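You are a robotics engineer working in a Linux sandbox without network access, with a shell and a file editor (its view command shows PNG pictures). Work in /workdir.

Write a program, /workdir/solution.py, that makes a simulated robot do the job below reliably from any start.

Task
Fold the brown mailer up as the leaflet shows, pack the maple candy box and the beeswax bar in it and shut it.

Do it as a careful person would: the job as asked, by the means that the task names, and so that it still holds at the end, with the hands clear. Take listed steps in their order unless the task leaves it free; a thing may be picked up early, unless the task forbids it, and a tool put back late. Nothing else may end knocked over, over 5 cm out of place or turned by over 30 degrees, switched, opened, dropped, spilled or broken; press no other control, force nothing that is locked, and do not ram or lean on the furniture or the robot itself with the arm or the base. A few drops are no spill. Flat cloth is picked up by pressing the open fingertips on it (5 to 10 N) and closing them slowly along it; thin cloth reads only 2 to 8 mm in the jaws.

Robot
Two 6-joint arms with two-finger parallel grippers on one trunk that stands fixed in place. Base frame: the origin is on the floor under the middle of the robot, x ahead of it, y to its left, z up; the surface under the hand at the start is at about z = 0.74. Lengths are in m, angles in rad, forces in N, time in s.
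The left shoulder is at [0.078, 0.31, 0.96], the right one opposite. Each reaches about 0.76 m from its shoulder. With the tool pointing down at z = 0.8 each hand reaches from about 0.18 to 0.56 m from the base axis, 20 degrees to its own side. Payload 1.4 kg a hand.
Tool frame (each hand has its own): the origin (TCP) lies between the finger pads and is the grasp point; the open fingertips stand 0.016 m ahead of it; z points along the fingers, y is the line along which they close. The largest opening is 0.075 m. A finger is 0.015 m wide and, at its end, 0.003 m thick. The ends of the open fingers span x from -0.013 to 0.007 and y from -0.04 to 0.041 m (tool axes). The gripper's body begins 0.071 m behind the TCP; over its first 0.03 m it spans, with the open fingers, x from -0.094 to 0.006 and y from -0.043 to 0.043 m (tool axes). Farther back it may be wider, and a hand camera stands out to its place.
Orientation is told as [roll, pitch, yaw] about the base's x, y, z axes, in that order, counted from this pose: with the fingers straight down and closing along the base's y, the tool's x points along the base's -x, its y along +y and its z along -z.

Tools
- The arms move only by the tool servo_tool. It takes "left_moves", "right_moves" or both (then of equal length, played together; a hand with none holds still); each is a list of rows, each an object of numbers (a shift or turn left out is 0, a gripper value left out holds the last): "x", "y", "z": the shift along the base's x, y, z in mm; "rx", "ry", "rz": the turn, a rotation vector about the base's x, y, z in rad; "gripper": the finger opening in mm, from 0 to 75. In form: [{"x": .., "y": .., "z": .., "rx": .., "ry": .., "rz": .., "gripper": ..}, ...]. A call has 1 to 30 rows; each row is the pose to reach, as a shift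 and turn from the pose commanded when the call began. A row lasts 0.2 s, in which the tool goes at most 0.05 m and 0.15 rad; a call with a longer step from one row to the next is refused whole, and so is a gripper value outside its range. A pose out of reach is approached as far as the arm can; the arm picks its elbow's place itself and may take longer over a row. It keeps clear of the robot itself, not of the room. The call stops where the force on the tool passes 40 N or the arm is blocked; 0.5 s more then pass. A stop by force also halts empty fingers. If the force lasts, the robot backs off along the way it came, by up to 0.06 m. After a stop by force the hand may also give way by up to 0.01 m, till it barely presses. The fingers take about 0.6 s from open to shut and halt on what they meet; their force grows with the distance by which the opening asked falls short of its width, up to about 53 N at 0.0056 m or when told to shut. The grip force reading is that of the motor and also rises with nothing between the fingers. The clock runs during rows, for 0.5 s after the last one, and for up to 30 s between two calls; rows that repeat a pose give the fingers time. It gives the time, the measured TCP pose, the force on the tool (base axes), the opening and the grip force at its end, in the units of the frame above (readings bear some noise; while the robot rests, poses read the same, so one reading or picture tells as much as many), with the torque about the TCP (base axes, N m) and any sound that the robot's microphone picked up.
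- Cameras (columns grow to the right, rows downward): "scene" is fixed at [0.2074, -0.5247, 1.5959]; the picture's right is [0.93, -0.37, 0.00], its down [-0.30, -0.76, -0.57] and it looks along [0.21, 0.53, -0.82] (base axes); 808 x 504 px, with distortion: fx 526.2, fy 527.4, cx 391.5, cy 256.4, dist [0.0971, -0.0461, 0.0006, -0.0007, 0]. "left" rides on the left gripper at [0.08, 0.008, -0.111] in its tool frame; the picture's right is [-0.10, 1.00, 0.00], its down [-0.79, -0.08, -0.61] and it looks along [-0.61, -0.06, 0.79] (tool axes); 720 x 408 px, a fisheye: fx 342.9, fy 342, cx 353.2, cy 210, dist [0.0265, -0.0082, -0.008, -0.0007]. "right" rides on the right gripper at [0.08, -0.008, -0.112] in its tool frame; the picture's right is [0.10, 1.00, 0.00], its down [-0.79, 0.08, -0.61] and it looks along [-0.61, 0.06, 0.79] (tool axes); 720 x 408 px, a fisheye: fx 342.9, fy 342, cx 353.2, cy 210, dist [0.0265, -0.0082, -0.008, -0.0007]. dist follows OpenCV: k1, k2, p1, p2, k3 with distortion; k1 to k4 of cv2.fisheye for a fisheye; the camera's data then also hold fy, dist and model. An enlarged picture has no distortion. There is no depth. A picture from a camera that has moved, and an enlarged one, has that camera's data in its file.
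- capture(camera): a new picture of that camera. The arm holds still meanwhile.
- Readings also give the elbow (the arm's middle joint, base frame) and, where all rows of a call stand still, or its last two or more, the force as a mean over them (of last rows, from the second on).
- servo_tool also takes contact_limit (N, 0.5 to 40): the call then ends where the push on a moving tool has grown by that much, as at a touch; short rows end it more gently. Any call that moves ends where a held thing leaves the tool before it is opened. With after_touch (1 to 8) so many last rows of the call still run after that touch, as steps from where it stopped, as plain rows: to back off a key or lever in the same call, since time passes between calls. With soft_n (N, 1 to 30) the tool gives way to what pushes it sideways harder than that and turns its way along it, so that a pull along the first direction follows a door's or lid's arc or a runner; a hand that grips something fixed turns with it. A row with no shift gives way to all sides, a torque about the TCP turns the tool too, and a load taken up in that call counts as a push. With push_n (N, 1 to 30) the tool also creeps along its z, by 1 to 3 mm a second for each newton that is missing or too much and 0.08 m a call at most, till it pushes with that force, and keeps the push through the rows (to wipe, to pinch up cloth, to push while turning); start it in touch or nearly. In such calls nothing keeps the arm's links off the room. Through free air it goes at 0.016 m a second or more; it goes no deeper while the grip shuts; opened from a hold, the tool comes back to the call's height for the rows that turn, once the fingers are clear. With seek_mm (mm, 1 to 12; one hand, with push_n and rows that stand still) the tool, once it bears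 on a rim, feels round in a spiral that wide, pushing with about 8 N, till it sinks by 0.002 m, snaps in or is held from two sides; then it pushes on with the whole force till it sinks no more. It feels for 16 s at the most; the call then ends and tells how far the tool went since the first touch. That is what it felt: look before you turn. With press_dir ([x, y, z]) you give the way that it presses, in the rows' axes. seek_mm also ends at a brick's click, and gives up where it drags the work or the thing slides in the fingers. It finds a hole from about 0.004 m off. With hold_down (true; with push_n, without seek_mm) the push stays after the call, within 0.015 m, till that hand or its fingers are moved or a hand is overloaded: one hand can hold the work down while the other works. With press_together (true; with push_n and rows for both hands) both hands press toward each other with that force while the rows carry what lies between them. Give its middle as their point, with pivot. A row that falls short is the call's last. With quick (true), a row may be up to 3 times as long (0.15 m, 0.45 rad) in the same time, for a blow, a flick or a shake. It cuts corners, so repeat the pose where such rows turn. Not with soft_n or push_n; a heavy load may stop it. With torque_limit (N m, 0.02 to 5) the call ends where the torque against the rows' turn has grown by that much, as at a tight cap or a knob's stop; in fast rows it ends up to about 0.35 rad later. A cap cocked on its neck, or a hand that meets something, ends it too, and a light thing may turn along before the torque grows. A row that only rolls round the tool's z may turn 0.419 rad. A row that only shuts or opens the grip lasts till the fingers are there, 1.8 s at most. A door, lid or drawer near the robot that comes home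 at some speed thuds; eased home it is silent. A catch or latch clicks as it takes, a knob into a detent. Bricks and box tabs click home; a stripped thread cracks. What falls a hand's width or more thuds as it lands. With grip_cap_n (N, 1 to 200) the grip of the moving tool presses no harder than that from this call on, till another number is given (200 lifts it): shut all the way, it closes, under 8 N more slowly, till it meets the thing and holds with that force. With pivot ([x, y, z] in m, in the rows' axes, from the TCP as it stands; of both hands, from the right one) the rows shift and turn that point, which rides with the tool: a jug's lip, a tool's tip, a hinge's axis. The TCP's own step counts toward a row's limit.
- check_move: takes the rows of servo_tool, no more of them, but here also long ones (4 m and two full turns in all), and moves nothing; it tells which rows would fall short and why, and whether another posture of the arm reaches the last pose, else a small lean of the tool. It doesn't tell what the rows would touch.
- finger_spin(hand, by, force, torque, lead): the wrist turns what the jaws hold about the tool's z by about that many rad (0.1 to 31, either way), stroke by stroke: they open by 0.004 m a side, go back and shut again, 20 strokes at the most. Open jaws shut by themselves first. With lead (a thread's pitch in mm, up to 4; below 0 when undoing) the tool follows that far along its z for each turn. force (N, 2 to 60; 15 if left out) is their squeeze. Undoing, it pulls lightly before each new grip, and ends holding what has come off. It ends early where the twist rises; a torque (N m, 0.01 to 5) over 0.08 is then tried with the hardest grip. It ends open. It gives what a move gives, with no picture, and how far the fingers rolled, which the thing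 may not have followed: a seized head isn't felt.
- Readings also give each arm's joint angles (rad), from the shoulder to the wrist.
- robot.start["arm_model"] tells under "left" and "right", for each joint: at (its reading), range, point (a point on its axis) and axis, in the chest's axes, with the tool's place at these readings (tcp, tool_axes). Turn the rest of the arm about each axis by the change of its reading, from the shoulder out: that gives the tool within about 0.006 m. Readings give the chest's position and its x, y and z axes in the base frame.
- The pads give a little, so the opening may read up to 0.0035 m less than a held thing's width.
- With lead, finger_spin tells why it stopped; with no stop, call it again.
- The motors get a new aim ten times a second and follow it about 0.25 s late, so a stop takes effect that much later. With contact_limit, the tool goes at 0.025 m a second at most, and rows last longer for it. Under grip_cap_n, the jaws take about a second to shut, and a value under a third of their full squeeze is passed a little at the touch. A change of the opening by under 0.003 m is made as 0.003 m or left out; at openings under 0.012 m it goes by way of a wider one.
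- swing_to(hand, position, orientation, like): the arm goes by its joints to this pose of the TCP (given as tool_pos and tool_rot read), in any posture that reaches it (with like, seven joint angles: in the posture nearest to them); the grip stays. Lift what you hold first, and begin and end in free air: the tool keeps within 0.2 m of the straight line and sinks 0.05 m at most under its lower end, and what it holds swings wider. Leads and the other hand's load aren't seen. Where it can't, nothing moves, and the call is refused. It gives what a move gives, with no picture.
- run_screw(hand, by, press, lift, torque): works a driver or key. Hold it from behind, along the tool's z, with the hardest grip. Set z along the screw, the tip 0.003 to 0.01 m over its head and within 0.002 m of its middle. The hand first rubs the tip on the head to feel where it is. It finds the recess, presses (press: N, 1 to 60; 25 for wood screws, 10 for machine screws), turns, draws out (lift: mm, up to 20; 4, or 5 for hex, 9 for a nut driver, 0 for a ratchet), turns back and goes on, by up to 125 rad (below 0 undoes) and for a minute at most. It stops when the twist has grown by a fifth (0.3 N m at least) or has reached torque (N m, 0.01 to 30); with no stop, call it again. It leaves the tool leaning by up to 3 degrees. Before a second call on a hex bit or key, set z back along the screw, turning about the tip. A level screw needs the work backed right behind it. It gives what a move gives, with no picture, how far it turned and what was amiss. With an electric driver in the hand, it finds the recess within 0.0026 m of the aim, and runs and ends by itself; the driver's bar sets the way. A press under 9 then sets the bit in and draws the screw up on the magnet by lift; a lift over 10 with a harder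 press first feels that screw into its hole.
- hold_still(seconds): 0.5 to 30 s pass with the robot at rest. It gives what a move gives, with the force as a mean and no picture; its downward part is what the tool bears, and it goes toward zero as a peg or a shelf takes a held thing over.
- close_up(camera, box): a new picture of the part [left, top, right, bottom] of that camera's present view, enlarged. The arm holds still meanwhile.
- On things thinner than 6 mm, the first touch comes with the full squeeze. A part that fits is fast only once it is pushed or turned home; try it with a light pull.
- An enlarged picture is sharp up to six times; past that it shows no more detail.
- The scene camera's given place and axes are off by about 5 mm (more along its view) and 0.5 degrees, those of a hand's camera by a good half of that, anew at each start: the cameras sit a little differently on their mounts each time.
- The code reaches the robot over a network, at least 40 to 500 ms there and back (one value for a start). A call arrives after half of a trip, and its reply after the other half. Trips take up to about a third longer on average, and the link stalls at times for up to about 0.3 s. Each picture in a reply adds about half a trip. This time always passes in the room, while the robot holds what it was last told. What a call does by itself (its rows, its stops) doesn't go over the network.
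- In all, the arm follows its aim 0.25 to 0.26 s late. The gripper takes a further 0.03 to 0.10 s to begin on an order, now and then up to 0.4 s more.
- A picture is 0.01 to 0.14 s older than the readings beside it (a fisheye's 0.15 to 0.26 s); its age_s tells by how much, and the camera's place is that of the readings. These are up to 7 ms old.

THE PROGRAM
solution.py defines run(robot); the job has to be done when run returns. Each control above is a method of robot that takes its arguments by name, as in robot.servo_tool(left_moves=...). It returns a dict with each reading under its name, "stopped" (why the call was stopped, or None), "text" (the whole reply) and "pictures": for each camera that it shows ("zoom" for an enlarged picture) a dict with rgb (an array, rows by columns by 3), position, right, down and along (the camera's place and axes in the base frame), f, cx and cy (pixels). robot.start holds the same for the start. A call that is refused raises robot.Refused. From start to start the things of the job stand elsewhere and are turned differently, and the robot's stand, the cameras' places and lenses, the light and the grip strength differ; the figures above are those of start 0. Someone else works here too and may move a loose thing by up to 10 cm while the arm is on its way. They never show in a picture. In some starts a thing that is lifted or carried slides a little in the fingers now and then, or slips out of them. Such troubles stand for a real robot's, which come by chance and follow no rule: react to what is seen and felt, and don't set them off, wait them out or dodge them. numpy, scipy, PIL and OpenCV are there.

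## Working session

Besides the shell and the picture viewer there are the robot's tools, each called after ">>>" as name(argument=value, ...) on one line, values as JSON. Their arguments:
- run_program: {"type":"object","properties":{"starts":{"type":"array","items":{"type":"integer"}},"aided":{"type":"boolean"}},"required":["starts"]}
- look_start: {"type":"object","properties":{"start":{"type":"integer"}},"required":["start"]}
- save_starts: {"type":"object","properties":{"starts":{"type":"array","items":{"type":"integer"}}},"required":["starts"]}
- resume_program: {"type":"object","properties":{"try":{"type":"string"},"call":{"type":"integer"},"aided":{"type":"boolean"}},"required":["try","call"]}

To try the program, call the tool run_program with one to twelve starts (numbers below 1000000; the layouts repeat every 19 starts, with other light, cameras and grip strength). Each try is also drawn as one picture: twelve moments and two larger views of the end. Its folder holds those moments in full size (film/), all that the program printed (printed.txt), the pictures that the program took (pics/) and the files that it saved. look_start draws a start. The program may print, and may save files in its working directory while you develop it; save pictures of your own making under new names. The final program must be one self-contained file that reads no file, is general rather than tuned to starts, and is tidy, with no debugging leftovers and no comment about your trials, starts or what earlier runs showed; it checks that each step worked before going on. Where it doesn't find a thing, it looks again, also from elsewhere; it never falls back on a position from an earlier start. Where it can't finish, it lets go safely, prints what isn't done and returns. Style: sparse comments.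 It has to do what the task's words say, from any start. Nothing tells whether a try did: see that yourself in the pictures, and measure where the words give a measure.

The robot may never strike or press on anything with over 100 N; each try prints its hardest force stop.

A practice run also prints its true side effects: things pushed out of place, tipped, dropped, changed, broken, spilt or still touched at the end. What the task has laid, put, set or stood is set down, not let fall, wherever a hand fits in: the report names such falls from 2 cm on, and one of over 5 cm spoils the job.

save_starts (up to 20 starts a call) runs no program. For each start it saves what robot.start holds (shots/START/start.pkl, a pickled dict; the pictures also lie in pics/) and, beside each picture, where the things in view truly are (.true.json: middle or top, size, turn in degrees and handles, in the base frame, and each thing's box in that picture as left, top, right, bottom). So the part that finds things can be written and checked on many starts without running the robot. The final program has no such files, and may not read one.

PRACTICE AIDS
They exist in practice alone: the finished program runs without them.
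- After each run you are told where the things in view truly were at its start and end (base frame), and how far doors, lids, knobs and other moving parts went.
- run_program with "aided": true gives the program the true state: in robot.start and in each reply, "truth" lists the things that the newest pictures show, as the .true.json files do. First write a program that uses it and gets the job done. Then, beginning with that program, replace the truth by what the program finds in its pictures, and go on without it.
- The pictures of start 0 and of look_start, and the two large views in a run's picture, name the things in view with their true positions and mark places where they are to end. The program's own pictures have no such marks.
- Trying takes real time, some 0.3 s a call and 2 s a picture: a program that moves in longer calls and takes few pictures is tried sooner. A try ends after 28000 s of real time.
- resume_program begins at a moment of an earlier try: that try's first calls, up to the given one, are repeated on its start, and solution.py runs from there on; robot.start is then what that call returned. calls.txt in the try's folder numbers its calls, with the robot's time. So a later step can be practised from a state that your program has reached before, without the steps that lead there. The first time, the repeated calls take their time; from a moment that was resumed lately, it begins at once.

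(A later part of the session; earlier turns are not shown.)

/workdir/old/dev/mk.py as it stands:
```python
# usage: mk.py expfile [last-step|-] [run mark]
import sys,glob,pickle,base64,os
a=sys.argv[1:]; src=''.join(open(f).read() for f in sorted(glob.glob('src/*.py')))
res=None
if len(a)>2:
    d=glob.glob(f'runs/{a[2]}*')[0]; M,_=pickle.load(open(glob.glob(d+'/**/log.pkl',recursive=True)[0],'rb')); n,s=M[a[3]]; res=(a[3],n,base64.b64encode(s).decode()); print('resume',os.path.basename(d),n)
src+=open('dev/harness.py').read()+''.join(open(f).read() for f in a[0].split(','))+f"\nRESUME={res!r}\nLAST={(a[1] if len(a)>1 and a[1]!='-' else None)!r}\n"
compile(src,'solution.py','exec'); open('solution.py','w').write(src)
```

```bash
cd /workdir && cat src/e_job.py; cat dev/harness.py; cat dev/m.sh dev/s.sh dev/p.sh
```

```text
# ---------------------------------------------------------------- the job

class Job(Workplace):
    """The steps. Card springs back to about 0.6 of the angle that it was held at, so most folds go far past square."""

    def on_wing(self, arm, angles, gap=0, depth=30, out=90, near=-20, pace=15):
        """The fingers on both faces of the lid's wing, with the hinges at these angles."""
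        return self.at(arm, 178, 77 + depth, 1.4, out=out, near=near, gap=gap, pace=pace,
                       m=self.m.changed(angles), panel=('wing', arm.side))

    def take_wing(self, arm, angle, near=-20):
        """Pinches the wing and turns it to the angle."""
        wing = 'wing', arm.side
        out = 90 - angle + self.m[wing]
        self.travel({arm: self.on_wing(arm, {}, 60, 80, out, near)})
        self.go(arm, self.on_wing(arm, {}, 60, 30, out, near), self.on_wing(arm, {wing: angle}, near=near), rest=3)
        say(self, 'take wing', arm)  #D
        check(arm.has_card(), 'the fingers missed the wing')

    def lift_wing(self, attempt):
        """Lifts the edge of the right wing off the table, so that it serves as a handle."""
        arm, push = self.right, 7 + 1.5 * (attempt % 3)

        def aim(v, z, force=(0, 0, 0), pace=4):
            return self.at(arm, 181, v, z, out=10, gap=60, finger=1, force=force, pace=pace)

        def arc(angle, inward, up=0.5):
            return aim(77 + 54 * cos(angle), 54 * sin(angle), pace=8, force=(
                0, -inward * cos(0.75 * angle) - up * sin(angle), up * cos(angle) - inward * sin(0.75 * angle)))

        self.travel({arm: aim(145, 25)})
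        self.press(self.left, 178, 30, 22, yaw=20)
        self.go(arm, aim(141, 0, (0, 0, -1)), aim(126, 0, (0, 0, -1)), aim(131, 0, (0, -push, -1)))
        say(self, 'touch', arm, 1)  #D
        self.go(arm, *[arc(angle, push) for angle in range(8, 66, 8)], rest=5)
        say(self, 'lift', arm, 1)  #D
        self.go(arm, arc(32, push, 0), arc(32, 0, 0), aim(146, 45, pace=15))
        self.lift(self.left)
        self.look({('wing', RIGHT): 25})

    def fold_back(self, attempt):
        """Folds the back wall by the right wing."""
        arm, holder, wing = self.right, self.left, ('wing', RIGHT)

        def lean(back):
            return np.interp(back, [0, 30, 70, 100, 130], [52, 45, 15, -8, -15])

        def aim(back, gap=0, lid=None, depth=30, down=0, effort=1, rest=0, pace=12):
            lid = lid or np.interp(back, [0, 70, 100], [0, 70, 90])
            m = self.m.changed({'back': back, 'lid': lid - back, wing: lean(back)})
            bend = back - lid
            push = effort * (0.080 * min(back / 2, back - rest) + 0.072 * np.clip(bend - 0.4 * rest, 0, max(17, bend / 2)))
            if back < 90:
                force = -push * sin(back), 0, push * cos(back)
            else:
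                down = min(down, push / max(-cos(back), 1e-3))
                force = -(push + down * cos(back)) / sin(back), 0, -down
            return self.at(arm, *m.point(wing, 178, 77 + depth, 1.4, RIGHT), out=90 - lean(back), near=-20, roll=lid,
                           gap=gap, force=force, pace=pace, m=m)

        if self.m['back'] < 20:
            self.bring(np.clip(self.far - 302, 290, 325), 10, -17)
            retry(lambda: self.m[wing] > 14, self.lift_wing, 5, self.recover)
            under = [self.at(arm, 178, v, z, out=out, near=-20, gap=50, finger=1, pace=10)
                     for v, z, out in ((150, 25, 30), (140, 7, 35), (110, 12, 38))]
            self.travel({arm: under[0]})
            self.press(holder, -25, 38, 25, yaw=6, gap=56, out=46)
            self.go(arm, *under, aim(0, 14), aim(0), rest=3)
            say(self, 'pinch', arm)  #D
            check(arm.has_card(), 'the fingers missed the wing')
        else:
            self.stand_by(arm)
            self.press(holder, -25, 38, 25, yaw=6, gap=56, out=46)
            self.take_wing(arm, lean(self.m['back'] + self.m['lid']))
        self.go(arm, *[aim(back) for back in range(10, 121, 10) if back > self.m['back']], aim(120, down=10))
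        say(self, 'down', arm)  #D
        self.m = self.m.changed({'back': 78, 'lid': -26, wing: -2})
        self.go(holder, holder.aim.shifted(), self.at(holder, -30, 200, 60, out=40, spin=90, yaw=10))
        self.go(arm, aim(130, down=12, pace=8), aim(140, down=14, pace=8), aim(148, down=14, pace=8), rest=2)
        for down in (17, 20, 23, 26):
            if self.where(arm)[2] > 96:
                self.go(arm, aim(152, down=down, effort=down / 14), rest=2)
        self.go(arm, aim(150, down=14))
        self.wait(8)
        say(self, 'held', arm)  #D
        self.go(arm, *[aim(back, down=6, rest=85) for back in (140, 130, 120)], aim(110, lid=80, effort=0),
                aim(95, lid=65, effort=0))
        self.go(arm, aim(95, 40, lid=65, effort=0), aim(95, 40, lid=65, depth=85, effort=0))
        self.look()

    def tip_forward(self, attempt):
        """Starts the front crease: holds the front wall flat and tips the rest up over it."""
        arm, holder, wing = self.right, self.left, ('wing', RIGHT)
        self.bring(385, 0, 0)

        def aim(tilt):
            angles = {'back': self.m['back'] + 5 + min(tilt / 2, 10), 'lid': self.m['lid'] - 0.4 * tilt, wing: 35}
            return self.on_wing(arm, angles).turned(self.m.world([-54, 0, 1.4]), turn(-self.m.R[:, 1] * np.radians(tilt)))

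        self.stand_by(arm)
        self.press(holder, -78, 30, 15 + 4 * attempt, out=48, gap=20, yaw=22)
        self.take_wing(arm, 35)
        self.go(arm, *map(aim, range(10, 56, 5)), rest=15)
        say(self, 'up', arm)  #D
        self.go(arm, *map(aim, (45, 35, 25)))
        self.go(holder, holder.aim.shifted(), holder.aim.shifted(self.m.R @ [0, 50, 60]))
        self.go(arm, *map(aim, (15, 5, 0)), self.on_wing(arm, {}, 60, 30, 55), self.on_wing(arm, {}, 60, 90, 55))
        self.look({'front': 26, wing: 9, 'x': self.m['x'] + 15})

    def fold_front(self, attempt):
        arm, holder = self.right, self.left
        retry(lambda: self.m['front'] > 16, self.tip_forward, 3, self.recover)

        def aim(angle, radius=50, push=None, rest=self.m['front']):
            push = 0.1 * np.clip(angle - rest, 0, angle / 2) if push is None else push
            return self.at(arm, -54 - radius * cos(angle) - 4 * sin(angle), 45, 1.4 + radius * sin(angle) - 2 * cos(angle),
                           out=35, spin=90, roll=np.interp(angle, [30, 90, 140], [3, 15, 0]), pace=8,
                           force=Ry(angle) @ [0.15 * push, 0, push], m=self.m.changed({'front': angle}))

        first = self.m['front'] - 16
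        self.stand_by(arm)
        self.press(holder, 20, 60, 26, out=35, gap=10, yaw=10)
        self.travel({arm: aim(first + 12, 75, 0)})
        self.go(arm, aim(first, 66, 0))
        say(self, 'low', arm)  #D
        self.go(arm, *[aim(angle) for angle in range(20, 131, 10) if angle > first],
                aim(140, push=9), aim(146, push=16 + 3 * attempt))
        self.wait(9)
        say(self, 'held', arm)  #D
        self.go(arm, *[aim(angle, rest=88) for angle in range(140, 60, -10)], aim(70, 95, 0))
        self.lift(holder)
        self.look({'front': 85})

    def fold_ear(self, arm, wall, top):
        """Pushes an ear round with a fingertip."""
        ear, way = (wall + ' ear', arm.side), 1 if wall == 'back' else -1

        def aim(angle, radius=38, rest=self.m[ear], pace=9):
            push = 0.87 * np.clip(angle - rest, 0, max(13, angle / 2)) / radius
            if wall == 'back':
                point = 71, 85 + radius, 1.4 - np.interp(angle, [0, 90, 145], [8, 5, 7])
                lean = {'out': 56, 'yaw': np.interp(angle, [0, 40, 145], [-10, 5, 36])}
            else:
                point = -70, 85 + radius, -3.6
                lean = {'out': 45, 'spin': np.interp(angle, [50, 120], [108, 65])}
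            return self.at(arm, *self.m.changed({ear: angle}).point(ear, *point, arm.side), pace=pace,
                           m=self.m.changed({ear: max(angle, rest)}),  #D
                           force=(-way * push * cos(angle), -push * sin(angle), 0), **lean)

        start = self.m[ear]
        self.travel({arm: aim(start - 14, 68)})
        self.go(arm, aim(start - 18, pace=15), *map(aim, np.arange(top, start, -10)[::-1]))
        self.wait(6)
        say(self, 'held ' + wall, arm)  #D
        self.go(arm, *[aim(angle, rest=92) for angle in np.arange(top - 10, 60, -10)], aim(60, 62, rest=92))
        self.m = self.m.changed({ear: 92})

    def fold_ears(self, arm, attempt):
        self.bring(382, 0, 0)
        self.press(self.other(arm), 0, 150, 24, out=35)
        for wall in ('back', 'front'):
            if not self.ear_in(wall, arm.side):
                self.fold_ear(arm, wall, (158 if wall == 'back' else 152) + 8 * attempt)
        self.lift(self.other(arm))
        self.look()

    def ear_in(self, wall, side):
        return self.m[wall + ' ear', side] > 83

    def stand_lid(self, attempt):
        """Brings the back wall and the lid upright, and bends the right wing out of the side wall's way."""
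        arm, holder, wing = self.right, self.left, ('wing', RIGHT)

        def aim(back, lid, near, gap=0, depth=30):
            angles = {'back': back, 'lid': lid, wing: np.interp(back + lid, [30, 92, 106], [38, -6, -26])}
            return self.on_wing(arm, angles, gap, depth, near=near)

        self.bring(382, 0, 0)
        self.press(holder, -8, 147, 24, out=45, gap=60)
        self.take_wing(arm, np.interp(self.m['back'] + self.m['lid'], [30, 90], [38, 15]), -14)
        self.go(arm, *[aim(*angles, -14) for angles in np.linspace([self.m['back'], self.m['lid']], [80, -10], 4)],
                aim(80, -10, -14, 14), aim(80, -10, -14, 14), aim(80, -10, -38, 14), aim(80, -10, -38), rest=3)
        say(self, 'regrip', arm)  #D
        self.go(arm, *[aim(*angles, -38) for angles in np.linspace([80, -10], [96 + 5 * attempt, 14], 6)])
        self.wait(5)
        say(self, 'forward', arm)  #D
        self.go(arm, aim(89, 1, -38), aim(89, 1, -38, 50), aim(89, 1, -38, 50, 80))
        self.lift(holder)
        self.look({'back': 86, 'lid': 1, wing: -5})

    def roll_side(self, arm, attempt):
        """Stands a side wall up, rolls it over the ears and presses its tabs home."""
        holder, side = self.other(arm), arm.side
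        outer, top, inner = (('outer', side), ('top', side), ('inner', side))

        def scoop(v, z, yaw=20, pace=12):
            return self.at(arm, -8, v, z, out=52, yaw=yaw, pace=pace)

        def curl(wall, fold, gap=None, out=None, grip=None, depth=38, near=44, push=0, force=(0, 0, 0), pace=10):
            """The inboard finger on the inner wall; with grip, the outboard one that far up the outer wall."""
            share = np.interp(fold, [0, 24, 102, 155], [0, 12, 80, 80])
            m = self.m.changed({outer: wall, top: share, inner: fold - share})
            u = np.interp(near, [10, 44], [-8, 30])
            point = m.point(inner, u, 158.2 + depth, 0, side)
            if grip:
                across = m.point(outer, u, 88.3 + grip, 0, side) - point
                gap, out = norm(across), np.degrees(np.arctan2(-across[2], across[1]))
            return self.at(arm, *point, out=out, near=near, gap=gap, finger=-1, m=m, pace=pace,
                           force=force + Rx(wall + fold) @ [0, 0, push])

        def squeeze(z, gap, out, pace=30):
            return self.at(arm, 30, 90, z, near=44, out=out, gap=gap, finger=1, pace=pace,
                           force=(0, -1, -1.5 if gap > 25 else 0))

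        def palm(z, down=0, gap=0, pace=5):
            return self.at(arm, 30, 85, z, near=44, gap=gap, force=(0, 0, -down), pace=pace, back=85)

        self.bring(384, 0, 0)
        self.clicks = 0
        self.travel({arm: scoop(240, 40)})
        for each in self.arms:
            self.settle(each)
        self.take_front(holder)
        tipped = self.on_front(holder, 88, force=1.5).turned(self.m.world([0, -88 * side, 0]),
                                                             turn(self.m.R[:, 0] * np.radians(7) * side))
        self.go(holder, self.on_front(holder, 88), tipped, rest=2)
        self.go(arm, scoop(240, 25), scoop(235, 11, pace=6), scoop(198, 11, 15))
        self.move({arm: [curl(15, 10, 0, 55, near=10)], holder: [self.on_front(holder, 86)]})
        self.go(holder, self.on_front(holder, 86, force=18), rest=2)
        say(self, 'set', holder)  #D
        self.go(arm, *[curl(wall, 11, gap, 50, near=near, push=1.2, force=(0.6, 0, 0))
                       for wall, gap, near in ((30, 10, 18), (45, 40, 26), (60, 72, 34), (75, 72, 42), (90, 72, 44))])
        say(self, 'up', arm, -1)  #D
        self.go(arm, *[curl(90, fold, 72, 45, push=2.8) for fold in (25, 40, 55, 70)],
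                curl(90, 85, 72, 40, push=2.8, force=(0, -0.5, 0)),
                curl(90, 102, 68, 35, depth=42, push=2.8, force=(0, -1, 0)))
        say(self, '102', arm, -1)  #D
        self.go(arm, curl(90, 118, grip=24, depth=46, force=(0, -1, -2.5), pace=6),
                curl(90, 135, grip=20, depth=50, force=(0, -1, -2), pace=6), squeeze(14, 40, 4, pace=5),
                squeeze(14, 34, 0), squeeze(14, 28, 0), squeeze(15, 22, 0), squeeze(16, 16, 3), squeeze(16, 10, 6),
                squeeze(16, 10, 6).shifted(gap=0), rest=4)
        say(self, 'squeezed', arm, -1)  #D
        if arm.gap < 13:
            self.go(arm, palm(14), grip_cap_n=6, rest=1)
            self.go(arm, palm(12, 10), palm(12, 20), palm(12, 27), rest=2)
            say(self, 'palm', arm)  #D
        self.go(arm, palm(14), palm(14, gap=30), palm(85, gap=30, pace=15), grip_cap_n=200)
        self.leave_front(holder)
        self.look({outer: 90, top: 90, inner: 90, 'front': 89, 'back': 89, ('front ear', side): 90, ('back ear', side): 90})
        for force in (17, 25):
            if self.rolled(side) and self.clicks < 2:
                self.hold_wall(arm, force)
                self.lift(arm, 15)

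    def rolled(self, side):
        return self.m['outer', side] > 82 and self.m['top', side] + self.m['inner', side] > 160

    def on_item(self, arm, place, z, gap=75, near=25, out=0, pace=30):
        return self.at(arm, -6, 0, z, near=near, out=out, gap=gap, pace=pace, m=place)

    def search(self, item):
        """Looks the table over till it sees the item whole."""
        for posture in SEARCH:
            self.travel({arm: self.at(arm, *posture, gap=75, m=ROOM) for arm in self.arms}, rest=2)
            error, place = min((find_item(item, self.view(arm)) for arm in self.arms), key=lambda found: found[0])
            if error < 3.5:
                item.place = place
                return
        raise Trouble(f'the {item.name} is not to be seen')

    def grips(self, item, nears):
        """The ways to grip the item, best first."""
        def merit(grip):
            arm, place, near, out = grip
            aim = self.on_item(arm, place, 4, near=near, out=out)
            room = min(arm.room(aim), arm.room(aim.shifted(UP * 45)), room_between(arm.balls(aim)[16:], self.m.balls()) + 10)
< truncated lines 279-353 >
...(self.m.local(item.place.origin)[:2]) < [25, 62]).all()

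    def bend_wings(self, attempt):
        """Turns both wings inward as far as the hands can follow."""
        def aim(arm, angle=None, gap=0, off=0):
            wing = 'wing', arm.side
            return self.at(arm, 180 + off * sin(50), 110 + off * cos(50), 1.4, out=90, near=-50, gap=gap, pace=20,
                           m=self.m.changed({wing: angle or self.m[wing]}), panel=wing)

        self.bring(382, 0, 0)
        self.travel({arm: aim(arm, gap=50, off=55) for arm in self.arms})
        self.move({arm: [aim(arm, gap=50), aim(arm)] for arm in self.arms}, rest=3)
        say(self, 'pinch', self.left)  #D
        check(all(arm.has_card() for arm in self.arms), 'the fingers missed a wing')
        self.move({arm: [aim(arm, angle) for angle in range(15, 86, 10)] for arm in self.arms})
        self.wait(7)
        self.move({arm: [aim(arm, 70), aim(arm, 55), aim(arm, 52, 30), aim(arm, 52, 30, 65)] for arm in self.arms})
        self.look({('wing', LEFT): 48, ('wing', RIGHT): 48})

    def hold_wall(self, arm, force=15):
        """Holds the box down by the top of a side wall."""
        aim = self.at(arm, -28, 82, 70, out=55, spin=90, gap=20, pace=4)
        self.travel({arm: self.at(arm, -28, 100, 95, out=55, spin=90, gap=20)})
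        self.go(arm, aim.shifted(UP * 8, pace=10), aim, aim.shifted(force=-force * UP))
        say(self, 'hold', arm)  #D

    def crease_wing(self, arm, attempt):
        """Squeezes a wing nearly flat on the lid, so that it springs back to square."""
        def aim(v, gap, behind, push=0, pace=10):
            return self.at(arm, 178, v, -behind, out=90, near=-22, gap=gap, finger=1, force=(0, -push, 0),
                           panel='lid', pace=pace)

        self.hold_wall(self.other(arm))
        self.travel({arm: aim(140, 34, 7)})
        self.go(arm, aim(102, 34, 7), aim(78, 42, 5, 2), aim(55, 42, 2, 3), aim(40, 36, 0, 2), aim(34, 32, 0, 1.5),
                aim(34, 25 - 5 * attempt, 0, 1), rest=3)
        self.wait(7)
        say(self, 'held', arm)  #D
        self.go(arm, aim(36, 44, 4), aim(70, 68, 4, pace=20), aim(130, 68, 4, pace=25))
        self.lift(self.other(arm), 15)
        self.look({('wing', arm.side): 90})

    def fold_tuck(self, attempt):
        """Folds the tuck flap, leaning the lid back so that the hand can follow."""
        arm, holder = self.right, self.left

        def aim(tuck, lid=None, gap=0, off=0, push=0):
            m = self.m.changed({'tuck': tuck, 'lid': lid or min(self.m['lid'], 72 - tuck)})
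            return self.at(arm, 252 + off * sin(50), 15 + off * cos(50), 1.4, out=90, near=-50, gap=gap, m=m,
                           panel='tuck').shifted(force=self.m.R[:, 0] * push, pace=20)

        start = self.m['tuck']
        self.hold_wall(holder)
        self.travel({arm: aim(start, gap=50, off=60)})
        self.go(arm, aim(start, gap=50), aim(start), rest=3)
        say(self, 'pinch', arm)  #D
        check(arm.has_card(), 'the fingers missed the tuck flap')
        self.go(arm, *[aim(tuck, push=2) for tuck in range(15, 106, 10) if tuck > start])
        self.wait(7)
        say(self, 'held', arm)  #D
        self.go(arm, *[aim(tuck, 72 - tuck) for tuck in range(100, 49, -10)], rest=8)
        self.go(arm, aim(60, 10), aim(60, 10, 30), aim(60, 10, 30, 60))
        self.lift(holder, 15)
        self.look({'tuck': 57, 'lid': 4})

    def shut_lid(self, attempt):
        """Bears the lid down with a finger on it and one on the tuck flap, which it steers in behind the front wall."""
        arm = self.right

        def pads(lid, tuck):
            m = self.m.changed({'back': 90, 'lid': lid, 'tuck': tuck})
            return m.point('tuck', 270, 0, 0, arm.side), m.point('lid', 172, 0, 0, arm.side)

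        def astride(lid, tuck, down, backward=0):
            front, rear = pads(lid, tuck)
            roll, gap = min(15, np.degrees(np.arctan2(front[2] - rear[2], rear[0] - front[0]))), min(72, norm(front - rear))
            return self.at(arm, *front + Ry(roll) @ [gap / 2, 0, 0], out=45, spin=90, roll=-roll, gap=gap,
                           m=self.m.changed({'back': 90, 'lid': lid, 'tuck': tuck}),  #D
                           force=(backward, 0, -down), pace=8)

        def on_lid(lid, down, roll=0, gap=75):
            return self.at(arm, *pads(lid, 0)[1] - Ry(roll) @ [gap / 2, 0, 0], out=45, spin=90, roll=-roll, gap=gap,
                           m=self.m.changed({'back': 90, 'lid': lid, 'tuck': 95}),  #D
                           force=(0, 0, -down), pace=6)

        self.bring(380, 0, 0)
        self.stand_by(self.left)
        first = astride(self.m['lid'], self.m['tuck'], 0)
        self.travel({arm: first.shifted(UP * 28)})
        self.go(arm, first, astride(18, 72, 1.5), astride(30, 92, 1.5, 0.5), astride(36, 108, 2, 0.9),
                astride(40, 122, 2, 1), astride(42, 128, 2, 1), rest=1)
        say(self, '42 128', arm)  #D
        self.go(arm, astride(52, 124, 2.5, 0.6), astride(62, 121, 3.5), astride(69, 119, 4), rest=1)
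        say(self, '69 119', arm)  #D
        self.go(arm, on_lid(72, 6, -18, 54), on_lid(77, 8, -4, 60), on_lid(80, 8), on_lid(90, 8), rest=3)
        self.wait(8)
        say(self, 'held', arm)  #D
        self.lift(arm, 60)
        self.look({'lid': 91, 'tuck': 89})

    def steps(self):
        """Each step's name, whether it is done, and what does it."""
        def step(name, done, action, *subject):
            return name, functools.partial(done, *subject), functools.partial(action, *subject)

        def ears_in(arm):
            return self.ear_in('back', arm.side) and self.ear_in('front', arm.side)

        return [
            step('find the mailer', lambda: self.far, lambda attempt: (self.calibrate(), self.survey())),
            *[step(f'set the {item.name} aside', self.parked, self.park, item) for item in self.items],
            step('fold the back wall up', lambda: self.m['back'] > 68, self.fold_back),
            step('fold the front wall up', lambda: self.m['front'] > 76, self.fold_front),
            *[step(f'fold the {arm.name} ears in', ears_in, self.fold_ears, arm) for arm in self.arms[::-1]],
            step('stand the lid up', lambda: self.m['back'] > 82 and self.m['lid'] > -12, self.stand_lid),
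            *[step(f'roll the {arm.name} wall', lambda arm: self.rolled(arm.side), self.roll_side, arm) for arm in self.arms],
            *[step(f'pack the {item.name}', self.packed, self.pack, item) for item in self.items],
            step('bend the wings', lambda: min(self.m['wing', LEFT], self.m['wing', RIGHT]) > 35, self.bend_wings),
            *[step(f'fold the {arm.name} wing', lambda arm: self.m['wing', arm.side] > 85, self.crease_wing, arm)
              for arm in self.arms],
            step('fold the tuck flap', lambda: self.m['tuck'] > 45, self.fold_tuck),
            step('shut the lid', lambda: self.m['lid'] > 87, self.shut_lid)]

    def recover(self):
        self.let_go()
        if self.far:
            self.look()


def run(robot):
    job = Job(robot)
    steps = job.steps()
    try:
        while steps:
            retry(*steps[0][1:], 3, job.recover)
            del steps[0]
    except (Trouble, robot.Refused) as trouble:
        job.let_go()
        print(f'Gave up: {trouble}. Not done:', ', '.join(step[0] for step in steps))

# ---- dev harness
import sys, zlib, pickle, time, base64, traceback
np.set_printoptions(precision=1, suppress=True, linewidth=220)
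TN={'front':'front wall','back':'back wall','lid':'lid','tuck':'tuck flap'}
for _s,_n in ((1,'left'),(-1,'right')):
    for _k,_t in (('front ear','front ear'),('back ear','back ear'),('outer','outer wall'),('top','wall top'),('inner','inner wall'),('wing','lid wing')): TN[_k,_s]=_n+' '+_t
def short(k): return k if isinstance(k,str) else 'RL'[k[1]>0]+''.join(w[0] for w in k[0].split())
class Proxy:
    def __init__(s,robot,n0=0):
        s.r=robot; s.start=robot.start; s.Refused=robot.Refused; s.n=n0; s.T={}; s.seen={}; s.log=[]; s.note(robot.start); s.time=robot.start['time']
    def note(s,r):
        if 'truth' in r: s.seen={t['name']:t for t in r['truth']}; s.T.update(s.seen)
    def __getattr__(s,name):
        def f(**kw):
            r=getattr(s.r,name)(**kw); s.n+=1; s.note(r); s.time=r.get('time',s.time)
            if name in ('servo_tool','hold_still','swing_to'):
                extra=[l for l in r['text'].split('\n') if not l.startswith(('time','left_','right_','chest','left joints','right joints','stops so'))]
                extra=[l for l in extra if 'held thing left' not in l]
                if extra: print('   !!',s.n,extra)
            s.log.append((s.n,name,{k:v for k,v in r.items() if k!='pictures'}))
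            return r
        return f
def true_mailer(job):
    T=job.robot.T; m=T['brown mailer']; S=job.robot.seen
    M=Mailer(dict(x=m['centre'][0]*1000,y=m['centre'][1]*1000,yaw=m['yaw']+90) | {k:T['brown mailer '+n]['now'] for k,n in TN.items() if 'brown mailer '+n in T})
    seen=[k for k,n in TN.items() if 'brown mailer '+n in S]; un=list({PANELS[k][0] for k in seen}-set(seen)-{'base'})+([] if 'brown mailer' in S else ['x','y','yaw'])
    if un and seen:
        def res(z):
            F=M.changed(dict(zip(un,z))).frames(); r=[(z-[M[k] for k in un])*.02]
            for k in seen:
                R,t=F[k]; _,h,o,_=PANELS[k]; ax=R@[o[1],-o[0],0]; s=S['brown mailer '+TN[k]]
                r+=[np.cross(np.array(s['pivot'])*1000-R@h-t,ax),np.cross(s['axis'],ax)*60]
            return np.concatenate(r)
        M=M.changed(dict(zip(un,least_squares(res,[M[k]+.01 for k in un],diff_step=None,method='lm').x)))
        for k in un:
            if k in TN and 'brown mailer '+TN[k] in T: T['brown mailer '+TN[k]]['now']=M[k]
    return M
def say(job,tag,arm=None,finger=0):
    T=job.robot.T; m=T.get('brown mailer'); s=f'{job.robot.n:3d} {job.robot.time:5.0f}s {tag:10s}'
    if arm:
        S=np.array([1,arm.side,1]); s+=f' {arm.name[0]} {job.m.local(arm.p+arm.R[:,1]*arm.side*finger*arm.gap/2)*S} e{(arm.p-arm.aim.p)@job.m.R*S} F{arm.force@job.m.R*S} g{arm.gap:.0f}'
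    if m:
        t=true_mailer(job); s+=f" | {t['x']:.0f},{t['y']:.0f},{m['centre'][2]*1000-741:.0f},{t['yaw']:.0f}d,t{m['tilt']} "+' '.join(f"{short(k)}={t[k]:.0f}"+('' if 'brown mailer '+n in job.robot.seen else '?') for k,n in TN.items() if abs(t[k]-LASTSAID.get(k,0))>1.4 or ('MARK' in tag and abs(t[k])>1.5)); LASTSAID.update({k:t[k] for k in TN if abs(t[k]-LASTSAID.get(k,0))>1.4})
    print(s)
MARKS={}; LASTSAID={}; LOOKS=[]; DRY=False
def gauge(j):
    if j.robot.T:
        t=true_mailer(j); j.gauge=(t['x'],t['y'],j.m['x']-t['x'],j.m['y']-t['y'],j.m['yaw']-t['yaw']); print('gauge',np.array(j.gauge))
def gauged(j,p):
    x0,y0,dx,dy,da=j.gauge; return Rz(da)@(p-[x0,y0,0])+[x0+dx,y0+dy,0]
def true_now(j):
    t=true_mailer(j); p=gauged(j,t.origin); return t.changed(dict(x=p[0],y=p[1],yaw=t['yaw']+j.gauge[4]))
def keep(v): return dict(lens={k:x for k,x in v.lens.items() if k!='rgb'},jpg=cv2.imencode('.jpg',v.lens['rgb'],[1,96,cv2.IMWRITE_JPEG_SAMPLING_FACTOR,0x111111])[1],p=v.p.copy(),R=v.R.copy(),arms=v.arms)
VIEWS=[]
def dev_view(j,arm,v):
    if sys._getframe(2).f_code.co_name not in ('look','calibrate') and j.robot.T:
        VIEWS.append(dict(keep(v),step=j.step,by=sys._getframe(2).f_code.co_name,side=arm.side,tool=(arm.p,arm.R,arm.gap),n=j.robot.n,m=j.m.values,items=true_items(j)))
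def true_items(j): return {it.name:(gauged(j,np.array(j.robot.T[it.name]['centre'])*1000),j.robot.T[it.name],it.name in j.robot.seen) for it in j.items if it.name in j.robot.T}
def dev_look(j,views,expected):
    t=true_now(j); LOOKS.append(dict(step=j.step,views=[keep(v) for v in views],prior=j.m.values,truth=t.values,expected=dict(expected),n=j.robot.n,items=true_items(j)))
    return t
def dev_item(j,item,error,near,out):
    t=j.robot.T.get(item.name); s=f'   item {item.name[:5]} err {error:.1f} near {near} out {out} at {item.place.origin[:2]}'
    if t: s+=f" off {(item.place.origin-gauged(j,np.array(t['centre'])*1000))[:2]} {(item.place.yaw-t['yaw']+90)%180-90:.0f}"
    print(s)
def dev_move(j,paths):
    for arm,aims in paths.items():
        o=j.other(arm); oa=paths.get(o,[o.aim])
        r=min((arm.room(a),i) for i,a in enumerate(aims)); b=min((room_between(arm.balls(a),o.balls(oa[min(i,len(oa)-1)])),i) for i,a in enumerate(aims))
        if r[0]<15 or b[0]<10: print(f'   tight {arm.name} room {r[0]:.0f}@{r[1]} arms {b[0]:.0f}@{b[1]}',inverse(arm.side,aims[r[1]].p,aims[r[1]].R)[0].round(2).tolist())
def plain(o):
    if isinstance(o,(Aim,Place,Arm,Item)): return ('@'+type(o).__name__,plain(o.__dict__))
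    if isinstance(o,dict): return {k:plain(v) for k,v in o.items() if k not in ('rgb','robot','reply') and not (k in ('left','right') and isinstance(v,Arm))}
    if isinstance(o,list): return [plain(v) for v in o]
    return o
def unplain(o):
    if isinstance(o,tuple) and len(o)==2 and isinstance(o[0],str) and o[0][0]=='@':
        x=object.__new__(globals()[o[0][1:]]); x.__dict__.update(unplain(o[1])); return x
    if isinstance(o,dict): return {k:unplain(v) for k,v in o.items()}
    if isinstance(o,list): return [unplain(v) for v in o]
    return o
def mark(job,name):
    MARKS[name]=(job.robot.n,zlib.compress(pickle.dumps((plain(job.__dict__),job.robot.T)))); say(job,'= '+name)
TAGS='cal parkC parkB back front earsR earsL stand rollL rollR packC packB wings wingL wingR tuck shut'.split()
def restored(robot):
    d,T=pickle.loads(zlib.decompress(base64.b64decode(RESUME[2]))); job=object.__new__(Job); job.clicks=0; job.__dict__.update(unplain(d)); job.robot=robot; robot.T={**T,**robot.T}; job.left,job.right=job.arms
    return job
def todo(job): return list(zip(TAGS,job.steps()))[TAGS.index(RESUME[0])+1 if RESUME else 0:TAGS.index(LAST)+1 if LAST else None]
def run(robot):
    t0=time.time(); job=restored(Proxy(robot,RESUME[1])) if RESUME else Job(Proxy(robot))
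    try:
        for job.step,step in todo(job):
            retry(*step[1:],TRIES,job.recover); mark(job,job.step)
    except Exception as e:
        print('FAILED',job.step,e if isinstance(e,Trouble) else traceback.format_exc()[-700:]); say(job,'failed')
    pickle.dump((MARKS,job.robot.log),open('log.pkl','wb')); pickle.dump(LOOKS,open('looks.pkl','wb')); pickle.dump(VIEWS,open('views.pkl','wb'))
    print('real',round(time.time()-t0)); print(' '*2500)
python3 dev/mk.py "$@"
#!/bin/bash
# short summary of the last multi-start run (or run number $1), extra grep pattern $2
n=${1:-$(ls runs | tail -1 | cut -c1-3)}; date +%T
for d in runs/${n}_*; do echo "--- $d"; grep -E "TROUBLE|RETRY|FAILED|failed|tight|route|= shut|^real|Gave|!!${2:+|$2}" $d/printed.txt | grep -v "click, click'\]" | cut -c1-170; done
#!/bin/bash
d=runs/$(ls runs | tail -${1:-1} | head -1); echo $d; date +%T; grep -v '^ *$' $d/printed.txt
```

```bash
cd /workdir && sed -n 270,358p src/e_job.py; cat dev/mk.py; cat dev/v1.py; cat dev/vl.py; nproc; free -g; ls runs | tail -12
```

```text
                return
        raise Trouble(f'the {item.name} is not to be seen')

    def grips(self, item, nears):
        """The ways to grip the item, best first."""
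        def merit(grip):
            arm, place, near, out = grip
            aim = self.on_item(arm, place, 4, near=near, out=out)
            room = min(arm.room(aim), arm.room(aim.shifted(UP * 45)), room_between(arm.balls(aim)[16:], self.m.balls()) + 10)
            return min(room, 30) - abs(out) / 2 - abs(near - 15) / 20 + arm.side * place.origin[1] / 100

        grip = max(((arm, Place(*item.place.origin[:2], item.place.yaw + flip), near, out) for arm in self.arms
                    for flip in (0, 180) for near in nears for out in (0, -5, 5, -10, 10)), key=merit)
        check(merit(grip) > 3, f'the {item.name} is out of reach')
        return grip

    def pick(self, item, nears):
        """Takes the item up, once a look from just above shows it where it is expected."""
        for _ in range(6):
            if not item.place:
                self.search(item)
            arm, place, near, out = self.grips(item, nears)
            self.travel({arm: self.on_item(arm, place, 45, near=near, out=out)}, rest=2)
            error, item.place = find_item(item, self.view(arm))
            dev_item(self, item, error, near, out)  #D
            if error > 3:
                item.place = None
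                continue
            skew = (item.place.yaw - place.yaw + 90) % 180 - 90
            if norm(item.place.origin - place.origin) > 15 or abs(skew) > 10:
                continue
            place = Place(*item.place.origin[:2], place.yaw + skew)
            aim = self.on_item(arm, place, 5 + abs(out) / 3, near=near, out=out, pace=10)
            self.go(arm, aim.shifted(UP * 25, pace=12), aim, rest=1)
            self.go(arm, aim.shifted(gap=0), grip_cap_n=10, rest=5)
            say(self, 'grip', arm)  #D
            if abs(arm.gap - item.size[1]) < 5:
                self.go(arm, aim.shifted(UP * 18, gap=0, pace=9), carrying=True)
                return arm, near
            self.go(arm, aim, aim.shifted(UP * 45))
        raise Trouble(f'the {item.name} could not be gripped')

    def park(self, item, attempt):
        """Sets the item down where it is out of the way and easy to take again."""
        arm, near = self.pick(item, (0, 15, 30))
        blocked = ~self.bare | (norm(GRID - self.m.origin) < 225)
        room = cv2.distanceTransform(np.uint8(~blocked), cv2.DIST_L2, 5) * CELL
        cost = norm(GRID[..., :2] - [460, 410 * arm.side]) + 5 * np.maximum(70 - room, 0)
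        place = Place(*GRID.reshape(-1, 3)[cost.argmin(), :2], 0)
        self.travel({arm: self.on_item(arm, place, 24, 0, near)}, load=item)
        self.go(arm, self.on_item(arm, place, 4, 0, near, pace=5), carrying=True, rest=1)
        check(abs(arm.gap - item.size[1]) < 5, f'the {item.name} slipped')
        self.go(arm, self.on_item(arm, place, 4, 75, near), self.on_item(arm, place, 45, 75, near, pace=15))
        self.go(arm, arm.aim, grip_cap_n=200)
        item.place = place

    def parked(self, item):
        return item.place and abs(item.place.origin[1]) > 350 and item.place.yaw == 0

    def pack(self, item, attempt):
        """Lays the item in the box, leaning the hand inward so that the fingers clear the wall."""
        for each in self.arms:
            self.stand_by(each)
        arm, near = self.pick(item, (25,))
        width = item.size[1]
        v = 49 - 0.35 * width

        def aim(v, z, gap=0, pace=20):
            return self.at(arm, -4, v, z, near=near, out=-7, gap=gap, pace=pace)

        self.travel({arm: aim(200, 88)}, load=item)
        self.go(arm, aim(v - 9, 88), carrying=True, rest=2)
        self.view(arm)  #D
        self.go(arm, aim(v - 2, 25, pace=12), aim(v, 9, pace=5), carrying=True, rest=1)
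        say(self, 'down', arm)  #D
        self.go(arm, aim(v, 9, width + 7), rest=2)
        self.go(arm, aim(v - 10, 88, width + 7, pace=15), rest=2)
        self.view(arm)  #D
        self.go(arm, aim(170, 110, width + 7), grip_cap_n=200)
        item.place = Place(*self.m.world([0, v * arm.side, 0])[:2], self.m.yaw)
        self.look()

    def packed(self, item):
        return item.place and (np.abs(self.m.local(item.place.origin)[:2]) < [25, 62]).all()

    def bend_wings(self, attempt):
        """Turns both wings inward as far as the hands can follow."""
        def aim(arm, angle=None, gap=0, off=0):
            wing = 'wing', arm.side
# usage: mk.py [last-step|-] [run mark]
import sys,glob,pickle,base64,os
a=sys.argv[1:]; src=''.join(open(f).read() for f in sorted(glob.glob('src/*.py')))
res=None
if len(a)>1:
    d=glob.glob(f'runs/{a[1]}' if '_' in a[1] else f'runs/{a[1]}*')[0]; M,_=pickle.load(open(d+'/log.pkl','rb')); n,s=M[a[2]]; res=(a[2],n,base64.b64encode(s).decode()); print('resume',os.path.basename(d),n)
src+=open('dev/harness.py').read()+f"\nRESUME={res!r}\nLAST={(a[0] if a and a[0]!='-' else None)!r}\nTRIES={os.environ.get('TRIES',2)}\nTRUTH={os.environ.get('TRUTH',0)}\n"
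compile(src,'solution.py','exec'); open('solution.py','w').write(src)
exec(open('/workdir/dev/vl.py').read())
P.update(eval(os.environ.get('P','{}')))
def free_of(before,exp):
    rolled=[s for s in (1,-1) if before['outer',s]>82 and before['top',s]+before['inner',s]>160]
    f=(['back','front'] if len(rolled)<2 else ['back'])+['lid','tuck',('wing',1),('wing',-1)]
    for s in (1,-1):
        if s not in rolled: f+=[('back ear',s),('front ear',s)]+([(k,s) for k in ('outer','top','inner')] if ('outer',s) in exp else [])
    return f
def one(run):
    L=load(run); B=bare(run); out=[]; m=None
    for i,l in enumerate(L):
        if ONLY and i not in ONLY: m=Mailer(l['truth']); continue
        t=Mailer(l['truth']); before=m or Mailer(l['prior']); prev=L[i-1]['truth'] if i else l['prior']
        exp={k:v for k,v in l['prior'].items() if v!=prev[k]}|l['expected']
        views=[mkview(d) for d in l['views']]; t0=time.time(); free=free_of(before,exp)
        m,q=measure([before.changed(exp),before.toward(exp,.5),before][:3 if exp else 1],views,free,B)
        out.append(f"{i:2d} {l['step']:6s} {time.time()-t0:3.0f}s q{q:.2f} {np.array([m[k]-t[k] for k in ('x','y','yaw')])} "+' '.join(f"{short(k)} {t[k]:.0f}{m[k]-t[k]:+.0f}" for k in free if abs(m[k]-t[k])>3.5))
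        if ONLY: sheet([draw(m,v)[:330,100:620] for v in views],2,800)
    return run+'\n'+'\n'.join(out)
ONLY=eval(os.environ.get('ONLY','[]'))
from multiprocessing import Pool
for s in Pool(2).map(one,sys.argv[1:]): print(s)
import glob,pickle,sys,time,os,zlib
for f in sorted(glob.glob('/workdir/src/[abc]*.py')): exec(open(f).read())
np.set_printoptions(precision=1, suppress=True, linewidth=200)
def short(k): return k if isinstance(k,str) else 'RL'[k[1]>0]+''.join(w[0] for w in k[0].split())
def mkview(d):
    v=View(dict(d['lens'],rgb=cv2.imdecode(d['jpg'],1)),(d['p'],d['R'])); v.arms=d['arms']; return v
def load(run,what='looks'):
    d=glob.glob(f'/workdir/runs/{run}')[0]; return pickle.load(open(f'{d}/{what}.pkl','rb'))
def bare(run): return cv2.imread(glob.glob(f'/workdir/runs/{run}')[0]+'/bare.png',0)>0
def draw(m,v,col=(0,255,0),im=None,keep=None):
    im=np.ascontiguousarray(v.lens['rgb'][...,::-1]) if im is None else im
    px=v.pixels(m.placed(RIM_PANEL,RIM))
    for p in px[::2] if keep is None else px[keep]: cv2.circle(im,(int(p[0]+.5),int(p[1]+.5)),0,col,-1)
    return im
def sheet(ims,n=4,w=480):
    ims=[cv2.resize(i,(w,i.shape[0]*w//i.shape[1]),interpolation=cv2.INTER_AREA) for i in ims]; ims=ims+[ims[0]*0]*(-len(ims)%n); cv2.imwrite('/workdir/dev/a.png',np.vstack([np.hstack(ims[i:i+n]) for i in range(0,len(ims),n)]))
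2
               total        used        free      shared  buff/cache   available
Mem:               3           0           3           0           0           3
Swap:              0           0           0
085_start1
085_start3
085_start5
085_start6
085_start8
086_start8
087_start10
087_start11
087_start13
087_start16
087_start5
087_start7
```

```bash
cd /workdir && OMP_NUM_THREADS=1 python3 dev/v1.py 087_start10 087_start16 087_start5 087_start7
```

```text
087_start10
 0 back     3s q0.97 [-0.1  0.1 -0.6] 
 1 back     3s q0.97 [ 0.5  0.3 -0.5] 
 2 back     3s q0.97 [0.5 0.7 0.1] 
 3 back     3s q0.97 [0.8 0.6 0.1] 
 4 back     3s q0.96 [ 0.2  0.2 -0.9] 
 5 front    3s q0.96 [ 0.3 -1.1 -0.1] 
 6 front    3s q0.96 [ 0.8  0.3 -0.4] 
 7 front    2s q0.96 [ 1.4 -0.9 -0.2] tuck 0+4
 8 front    2s q0.94 [ 0.6  0.  -0.6] tuck 0+5
 9 earsR    2s q0.95 [ 0.5 -0.3 -0.8] tuck 0+6
10 earsR    2s q0.96 [ 0.9  0.8 -0.7] Rfe 91-5
11 earsL    2s q0.96 [ 0.7  0.2 -0.7] Rbe 89-4 Rfe 91-4
12 stand    2s q0.95 [ 1.3  0.5 -0.3] Rbe 89-5 Rfe 91-5
13 rollL    3s q0.94 [ 0.5  1.2 -0.2] Lbe 90+21 Lfe 90+34 Lt 90-12 Li 90-4 Rfe 91-4
14 rollR    3s q0.93 [ 0.7  0.9 -0.1] Rbe 90+20 Rfe 90+19 Rt 90-12 Ri 90+20
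15 packC    1s q0.93 [-0.4  0.9 -0.1] 
16 packB    2s q0.93 [ 0.1  1.  -0.1] 
17 wings    2s q0.93 [ 0.2  1.3 -0.1] 
18 wingL    2s q0.94 [ 0.4  1.6 -0.8] 
19 wingR    2s q0.94 [-0.2  0.9 -0.5] 
20 tuck     2s q0.94 [ 0.3  0.9 -0.4] 
21 shut     2s q0.93 [0.1 0.6 0.1] lid 92-5 Lw 89+26 Rw 89+27
087_start16
 0 back     3s q0.95 [0.2 0.2 0.3] 
 1 back     3s q0.96 [0.  0.7 0.2] 
 2 back     2s q0.94 [ 0.2 -0.4  0.2] 
 3 back     3s q0.95 [ 0.1 -0.1 -0.1] 
 4 front    3s q0.93 [ 0.5 -1.3 -0.7] 
 5 front    3s q0.94 [ 0.8 -0.1  0. ] 
 6 front    3s q0.95 [ 0.4 -1.3 -0.2] tuck 0+5
 7 earsR    2s q0.93 [ 0.5 -0.4 -0.5] tuck 0+58
 8 earsR    2s q0.92 [ 0.3 -0.7 -0.5] tuck 0+115
 9 earsL    2s q0.92 [ 0.7 -0.2 -0.4] tuck 0+79
10 stand    2s q0.95 [ 0.2 -0.1 -0.3] 
11 rollL    3s q0.94 [-0.3 -0.5 -0.2] Lbe 90+21 Lfe 90+17 Lt 90-16 Li 89+6 Rfe 92-5
12 rollR    3s q0.93 [ 0.3 -0.6  0. ] Rfe 90-6 Rt 82-16 Ri 98-5
13 packC    2s q0.93 [0.6 0.3 0.1] Rfe 90-6
14 packB    2s q0.94 [ 0.3 -0.7  0. ] Rbe 90+19 Rfe 90+32
15 wings    3s q0.93 [ 0.4  0.  -0.5] Rbe 90+56 Rfe 90+80
16 wingL    2s q0.93 [-0.2  0.1 -0.6] Rbe 90+92 Rfe 90+90
17 wingR    2s q0.94 [-0.   0.2 -0.6] Rbe 90+54 Rfe 90+91
18 tuck     2s q0.96 [-0.2 -0.2 -0.2] Rbe 90+33 Rfe 90+91
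19 shut     2s q0.94 [-1.  -0.7 -0.1] lid 91-6 Lw 91+24 Rw 90+26 Rbe 90+18 Rfe 90+91
087_start5
 0 back     3s q0.98 [ 0.8 -0.4  0.4] 
 1 back     3s q0.98 [ 0.6 -0.8  0.4] 
 2 back     3s q0.98 [ 0.7 -0.2  0.3] 
 3 back     3s q0.96 [ 0.2 -0.8  0.7] tuck 0+4
 4 front    3s q0.97 [ 0.9 -0.5 -0.1] 
 5 front    3s q0.95 [ 1.1 -1.4  0.4] tuck 0+4
 6 front    3s q0.94 [ 0.6 -0.2  0.9] 
 7 earsR    3s q0.96 [ 1.1  0.2 -0. ] tuck 0+6
 8 earsR    3s q0.96 [1.4 0.5 0.9] tuck 0+5 Rfe 92-4
 9 earsL    3s q0.96 [1.5 0.5 0.8] tuck 0+4 Rbe 88-4
10 stand    3s q0.96 [1.  0.1 0.6] Rbe 88-4
11 rollL    4s q0.95 [0.8 1.4 0.1] Lbe 90+19 Lfe 90+26 Lt 90-17 Li 89+6
12 rollR    3s q0.93 [0.3 0.7 0.1] Rbe 90+20 Rt 90-15 Ri 89+14
13 packC    2s q0.94 [0.3 1.2 0.1] 
14 packB    1s q0.94 [0.9 0.6 0. ] 
15 wings    2s q0.94 [0.  0.2 0.8] 
16 wingL    2s q0.94 [-0.1  0.9  0.7] 
17 wingR    2s q0.95 [0.  0.4 0.7] 
18 tuck     2s q0.95 [0.6 0.8 0.8] 
19 shut     2s q0.95 [1.3 0.6 0.4] lid 92-6 Lw 89+25 Rw 89+28
087_start7
 0 back     3s q0.98 [-0.7 -0.1 -0.2] Rfe 0+4
 1 back     3s q0.98 [ 0.3 -0.1 -0.2] Rfe 0+4
 2 back     3s q0.98 [-0.1 -0.2 -0.2] Rfe 0+4
 3 back     3s q0.98 [-0.1 -0.7  0.6] 
 4 front    3s q0.99 [ 0.9 -0.2  0.4] 
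 5 front    3s q0.98 [ 0.5 -0.8  0.6] 
 6 front    3s q0.98 [-0.1 -0.4  0.4] 
 7 earsR    3s q0.98 [ 0.5 -0.4  0.2] 
 8 earsR    3s q0.98 [ 0.6 -0.4  0.2] 
 9 earsL    2s q0.98 [ 0.8 -0.2  0.3] 
10 stand    2s q0.98 [-0.3 -0.6  0.3] 
11 rollL    3s q0.98 [-0.3  0.3  0.1] Lbe 90+16 Lfe 90+22 Lt 90-17 Li 90+6
12 rollR    3s q0.97 [-0.6  0.1  0.2] Rbe 90+21 Rfe 90+19 Rt 80-10
13 packC    1s q0.98 [-0.   0.6 -0.1] 
14 packB    1s q0.98 [-0.2 -0.  -0.2] 
15 wings    2s q0.98 [-0.2 -0.1  0.2] 
16 wingL    2s q0.98 [ 0.3 -0.4  0.1] 
17 wingR    2s q0.98 [-0.8 -1.   0.2] 
18 tuck     2s q0.98 [-0.1 -0.4 -0.1] 
19 shut     2s q0.98 [-0.6  0.4 -0.1] lid 91-6 tuck 88+7 Lw 91+24 Rw 91+24
```

```bash
cd /workdir && ONLY="[7]" OMP_NUM_THREADS=1 python3 dev/v1.py 087_start16
```

```text
087_start16
 7 earsR    3s q0.93 [ 0.6 -0.3 -0.5] tuck 0-77
```

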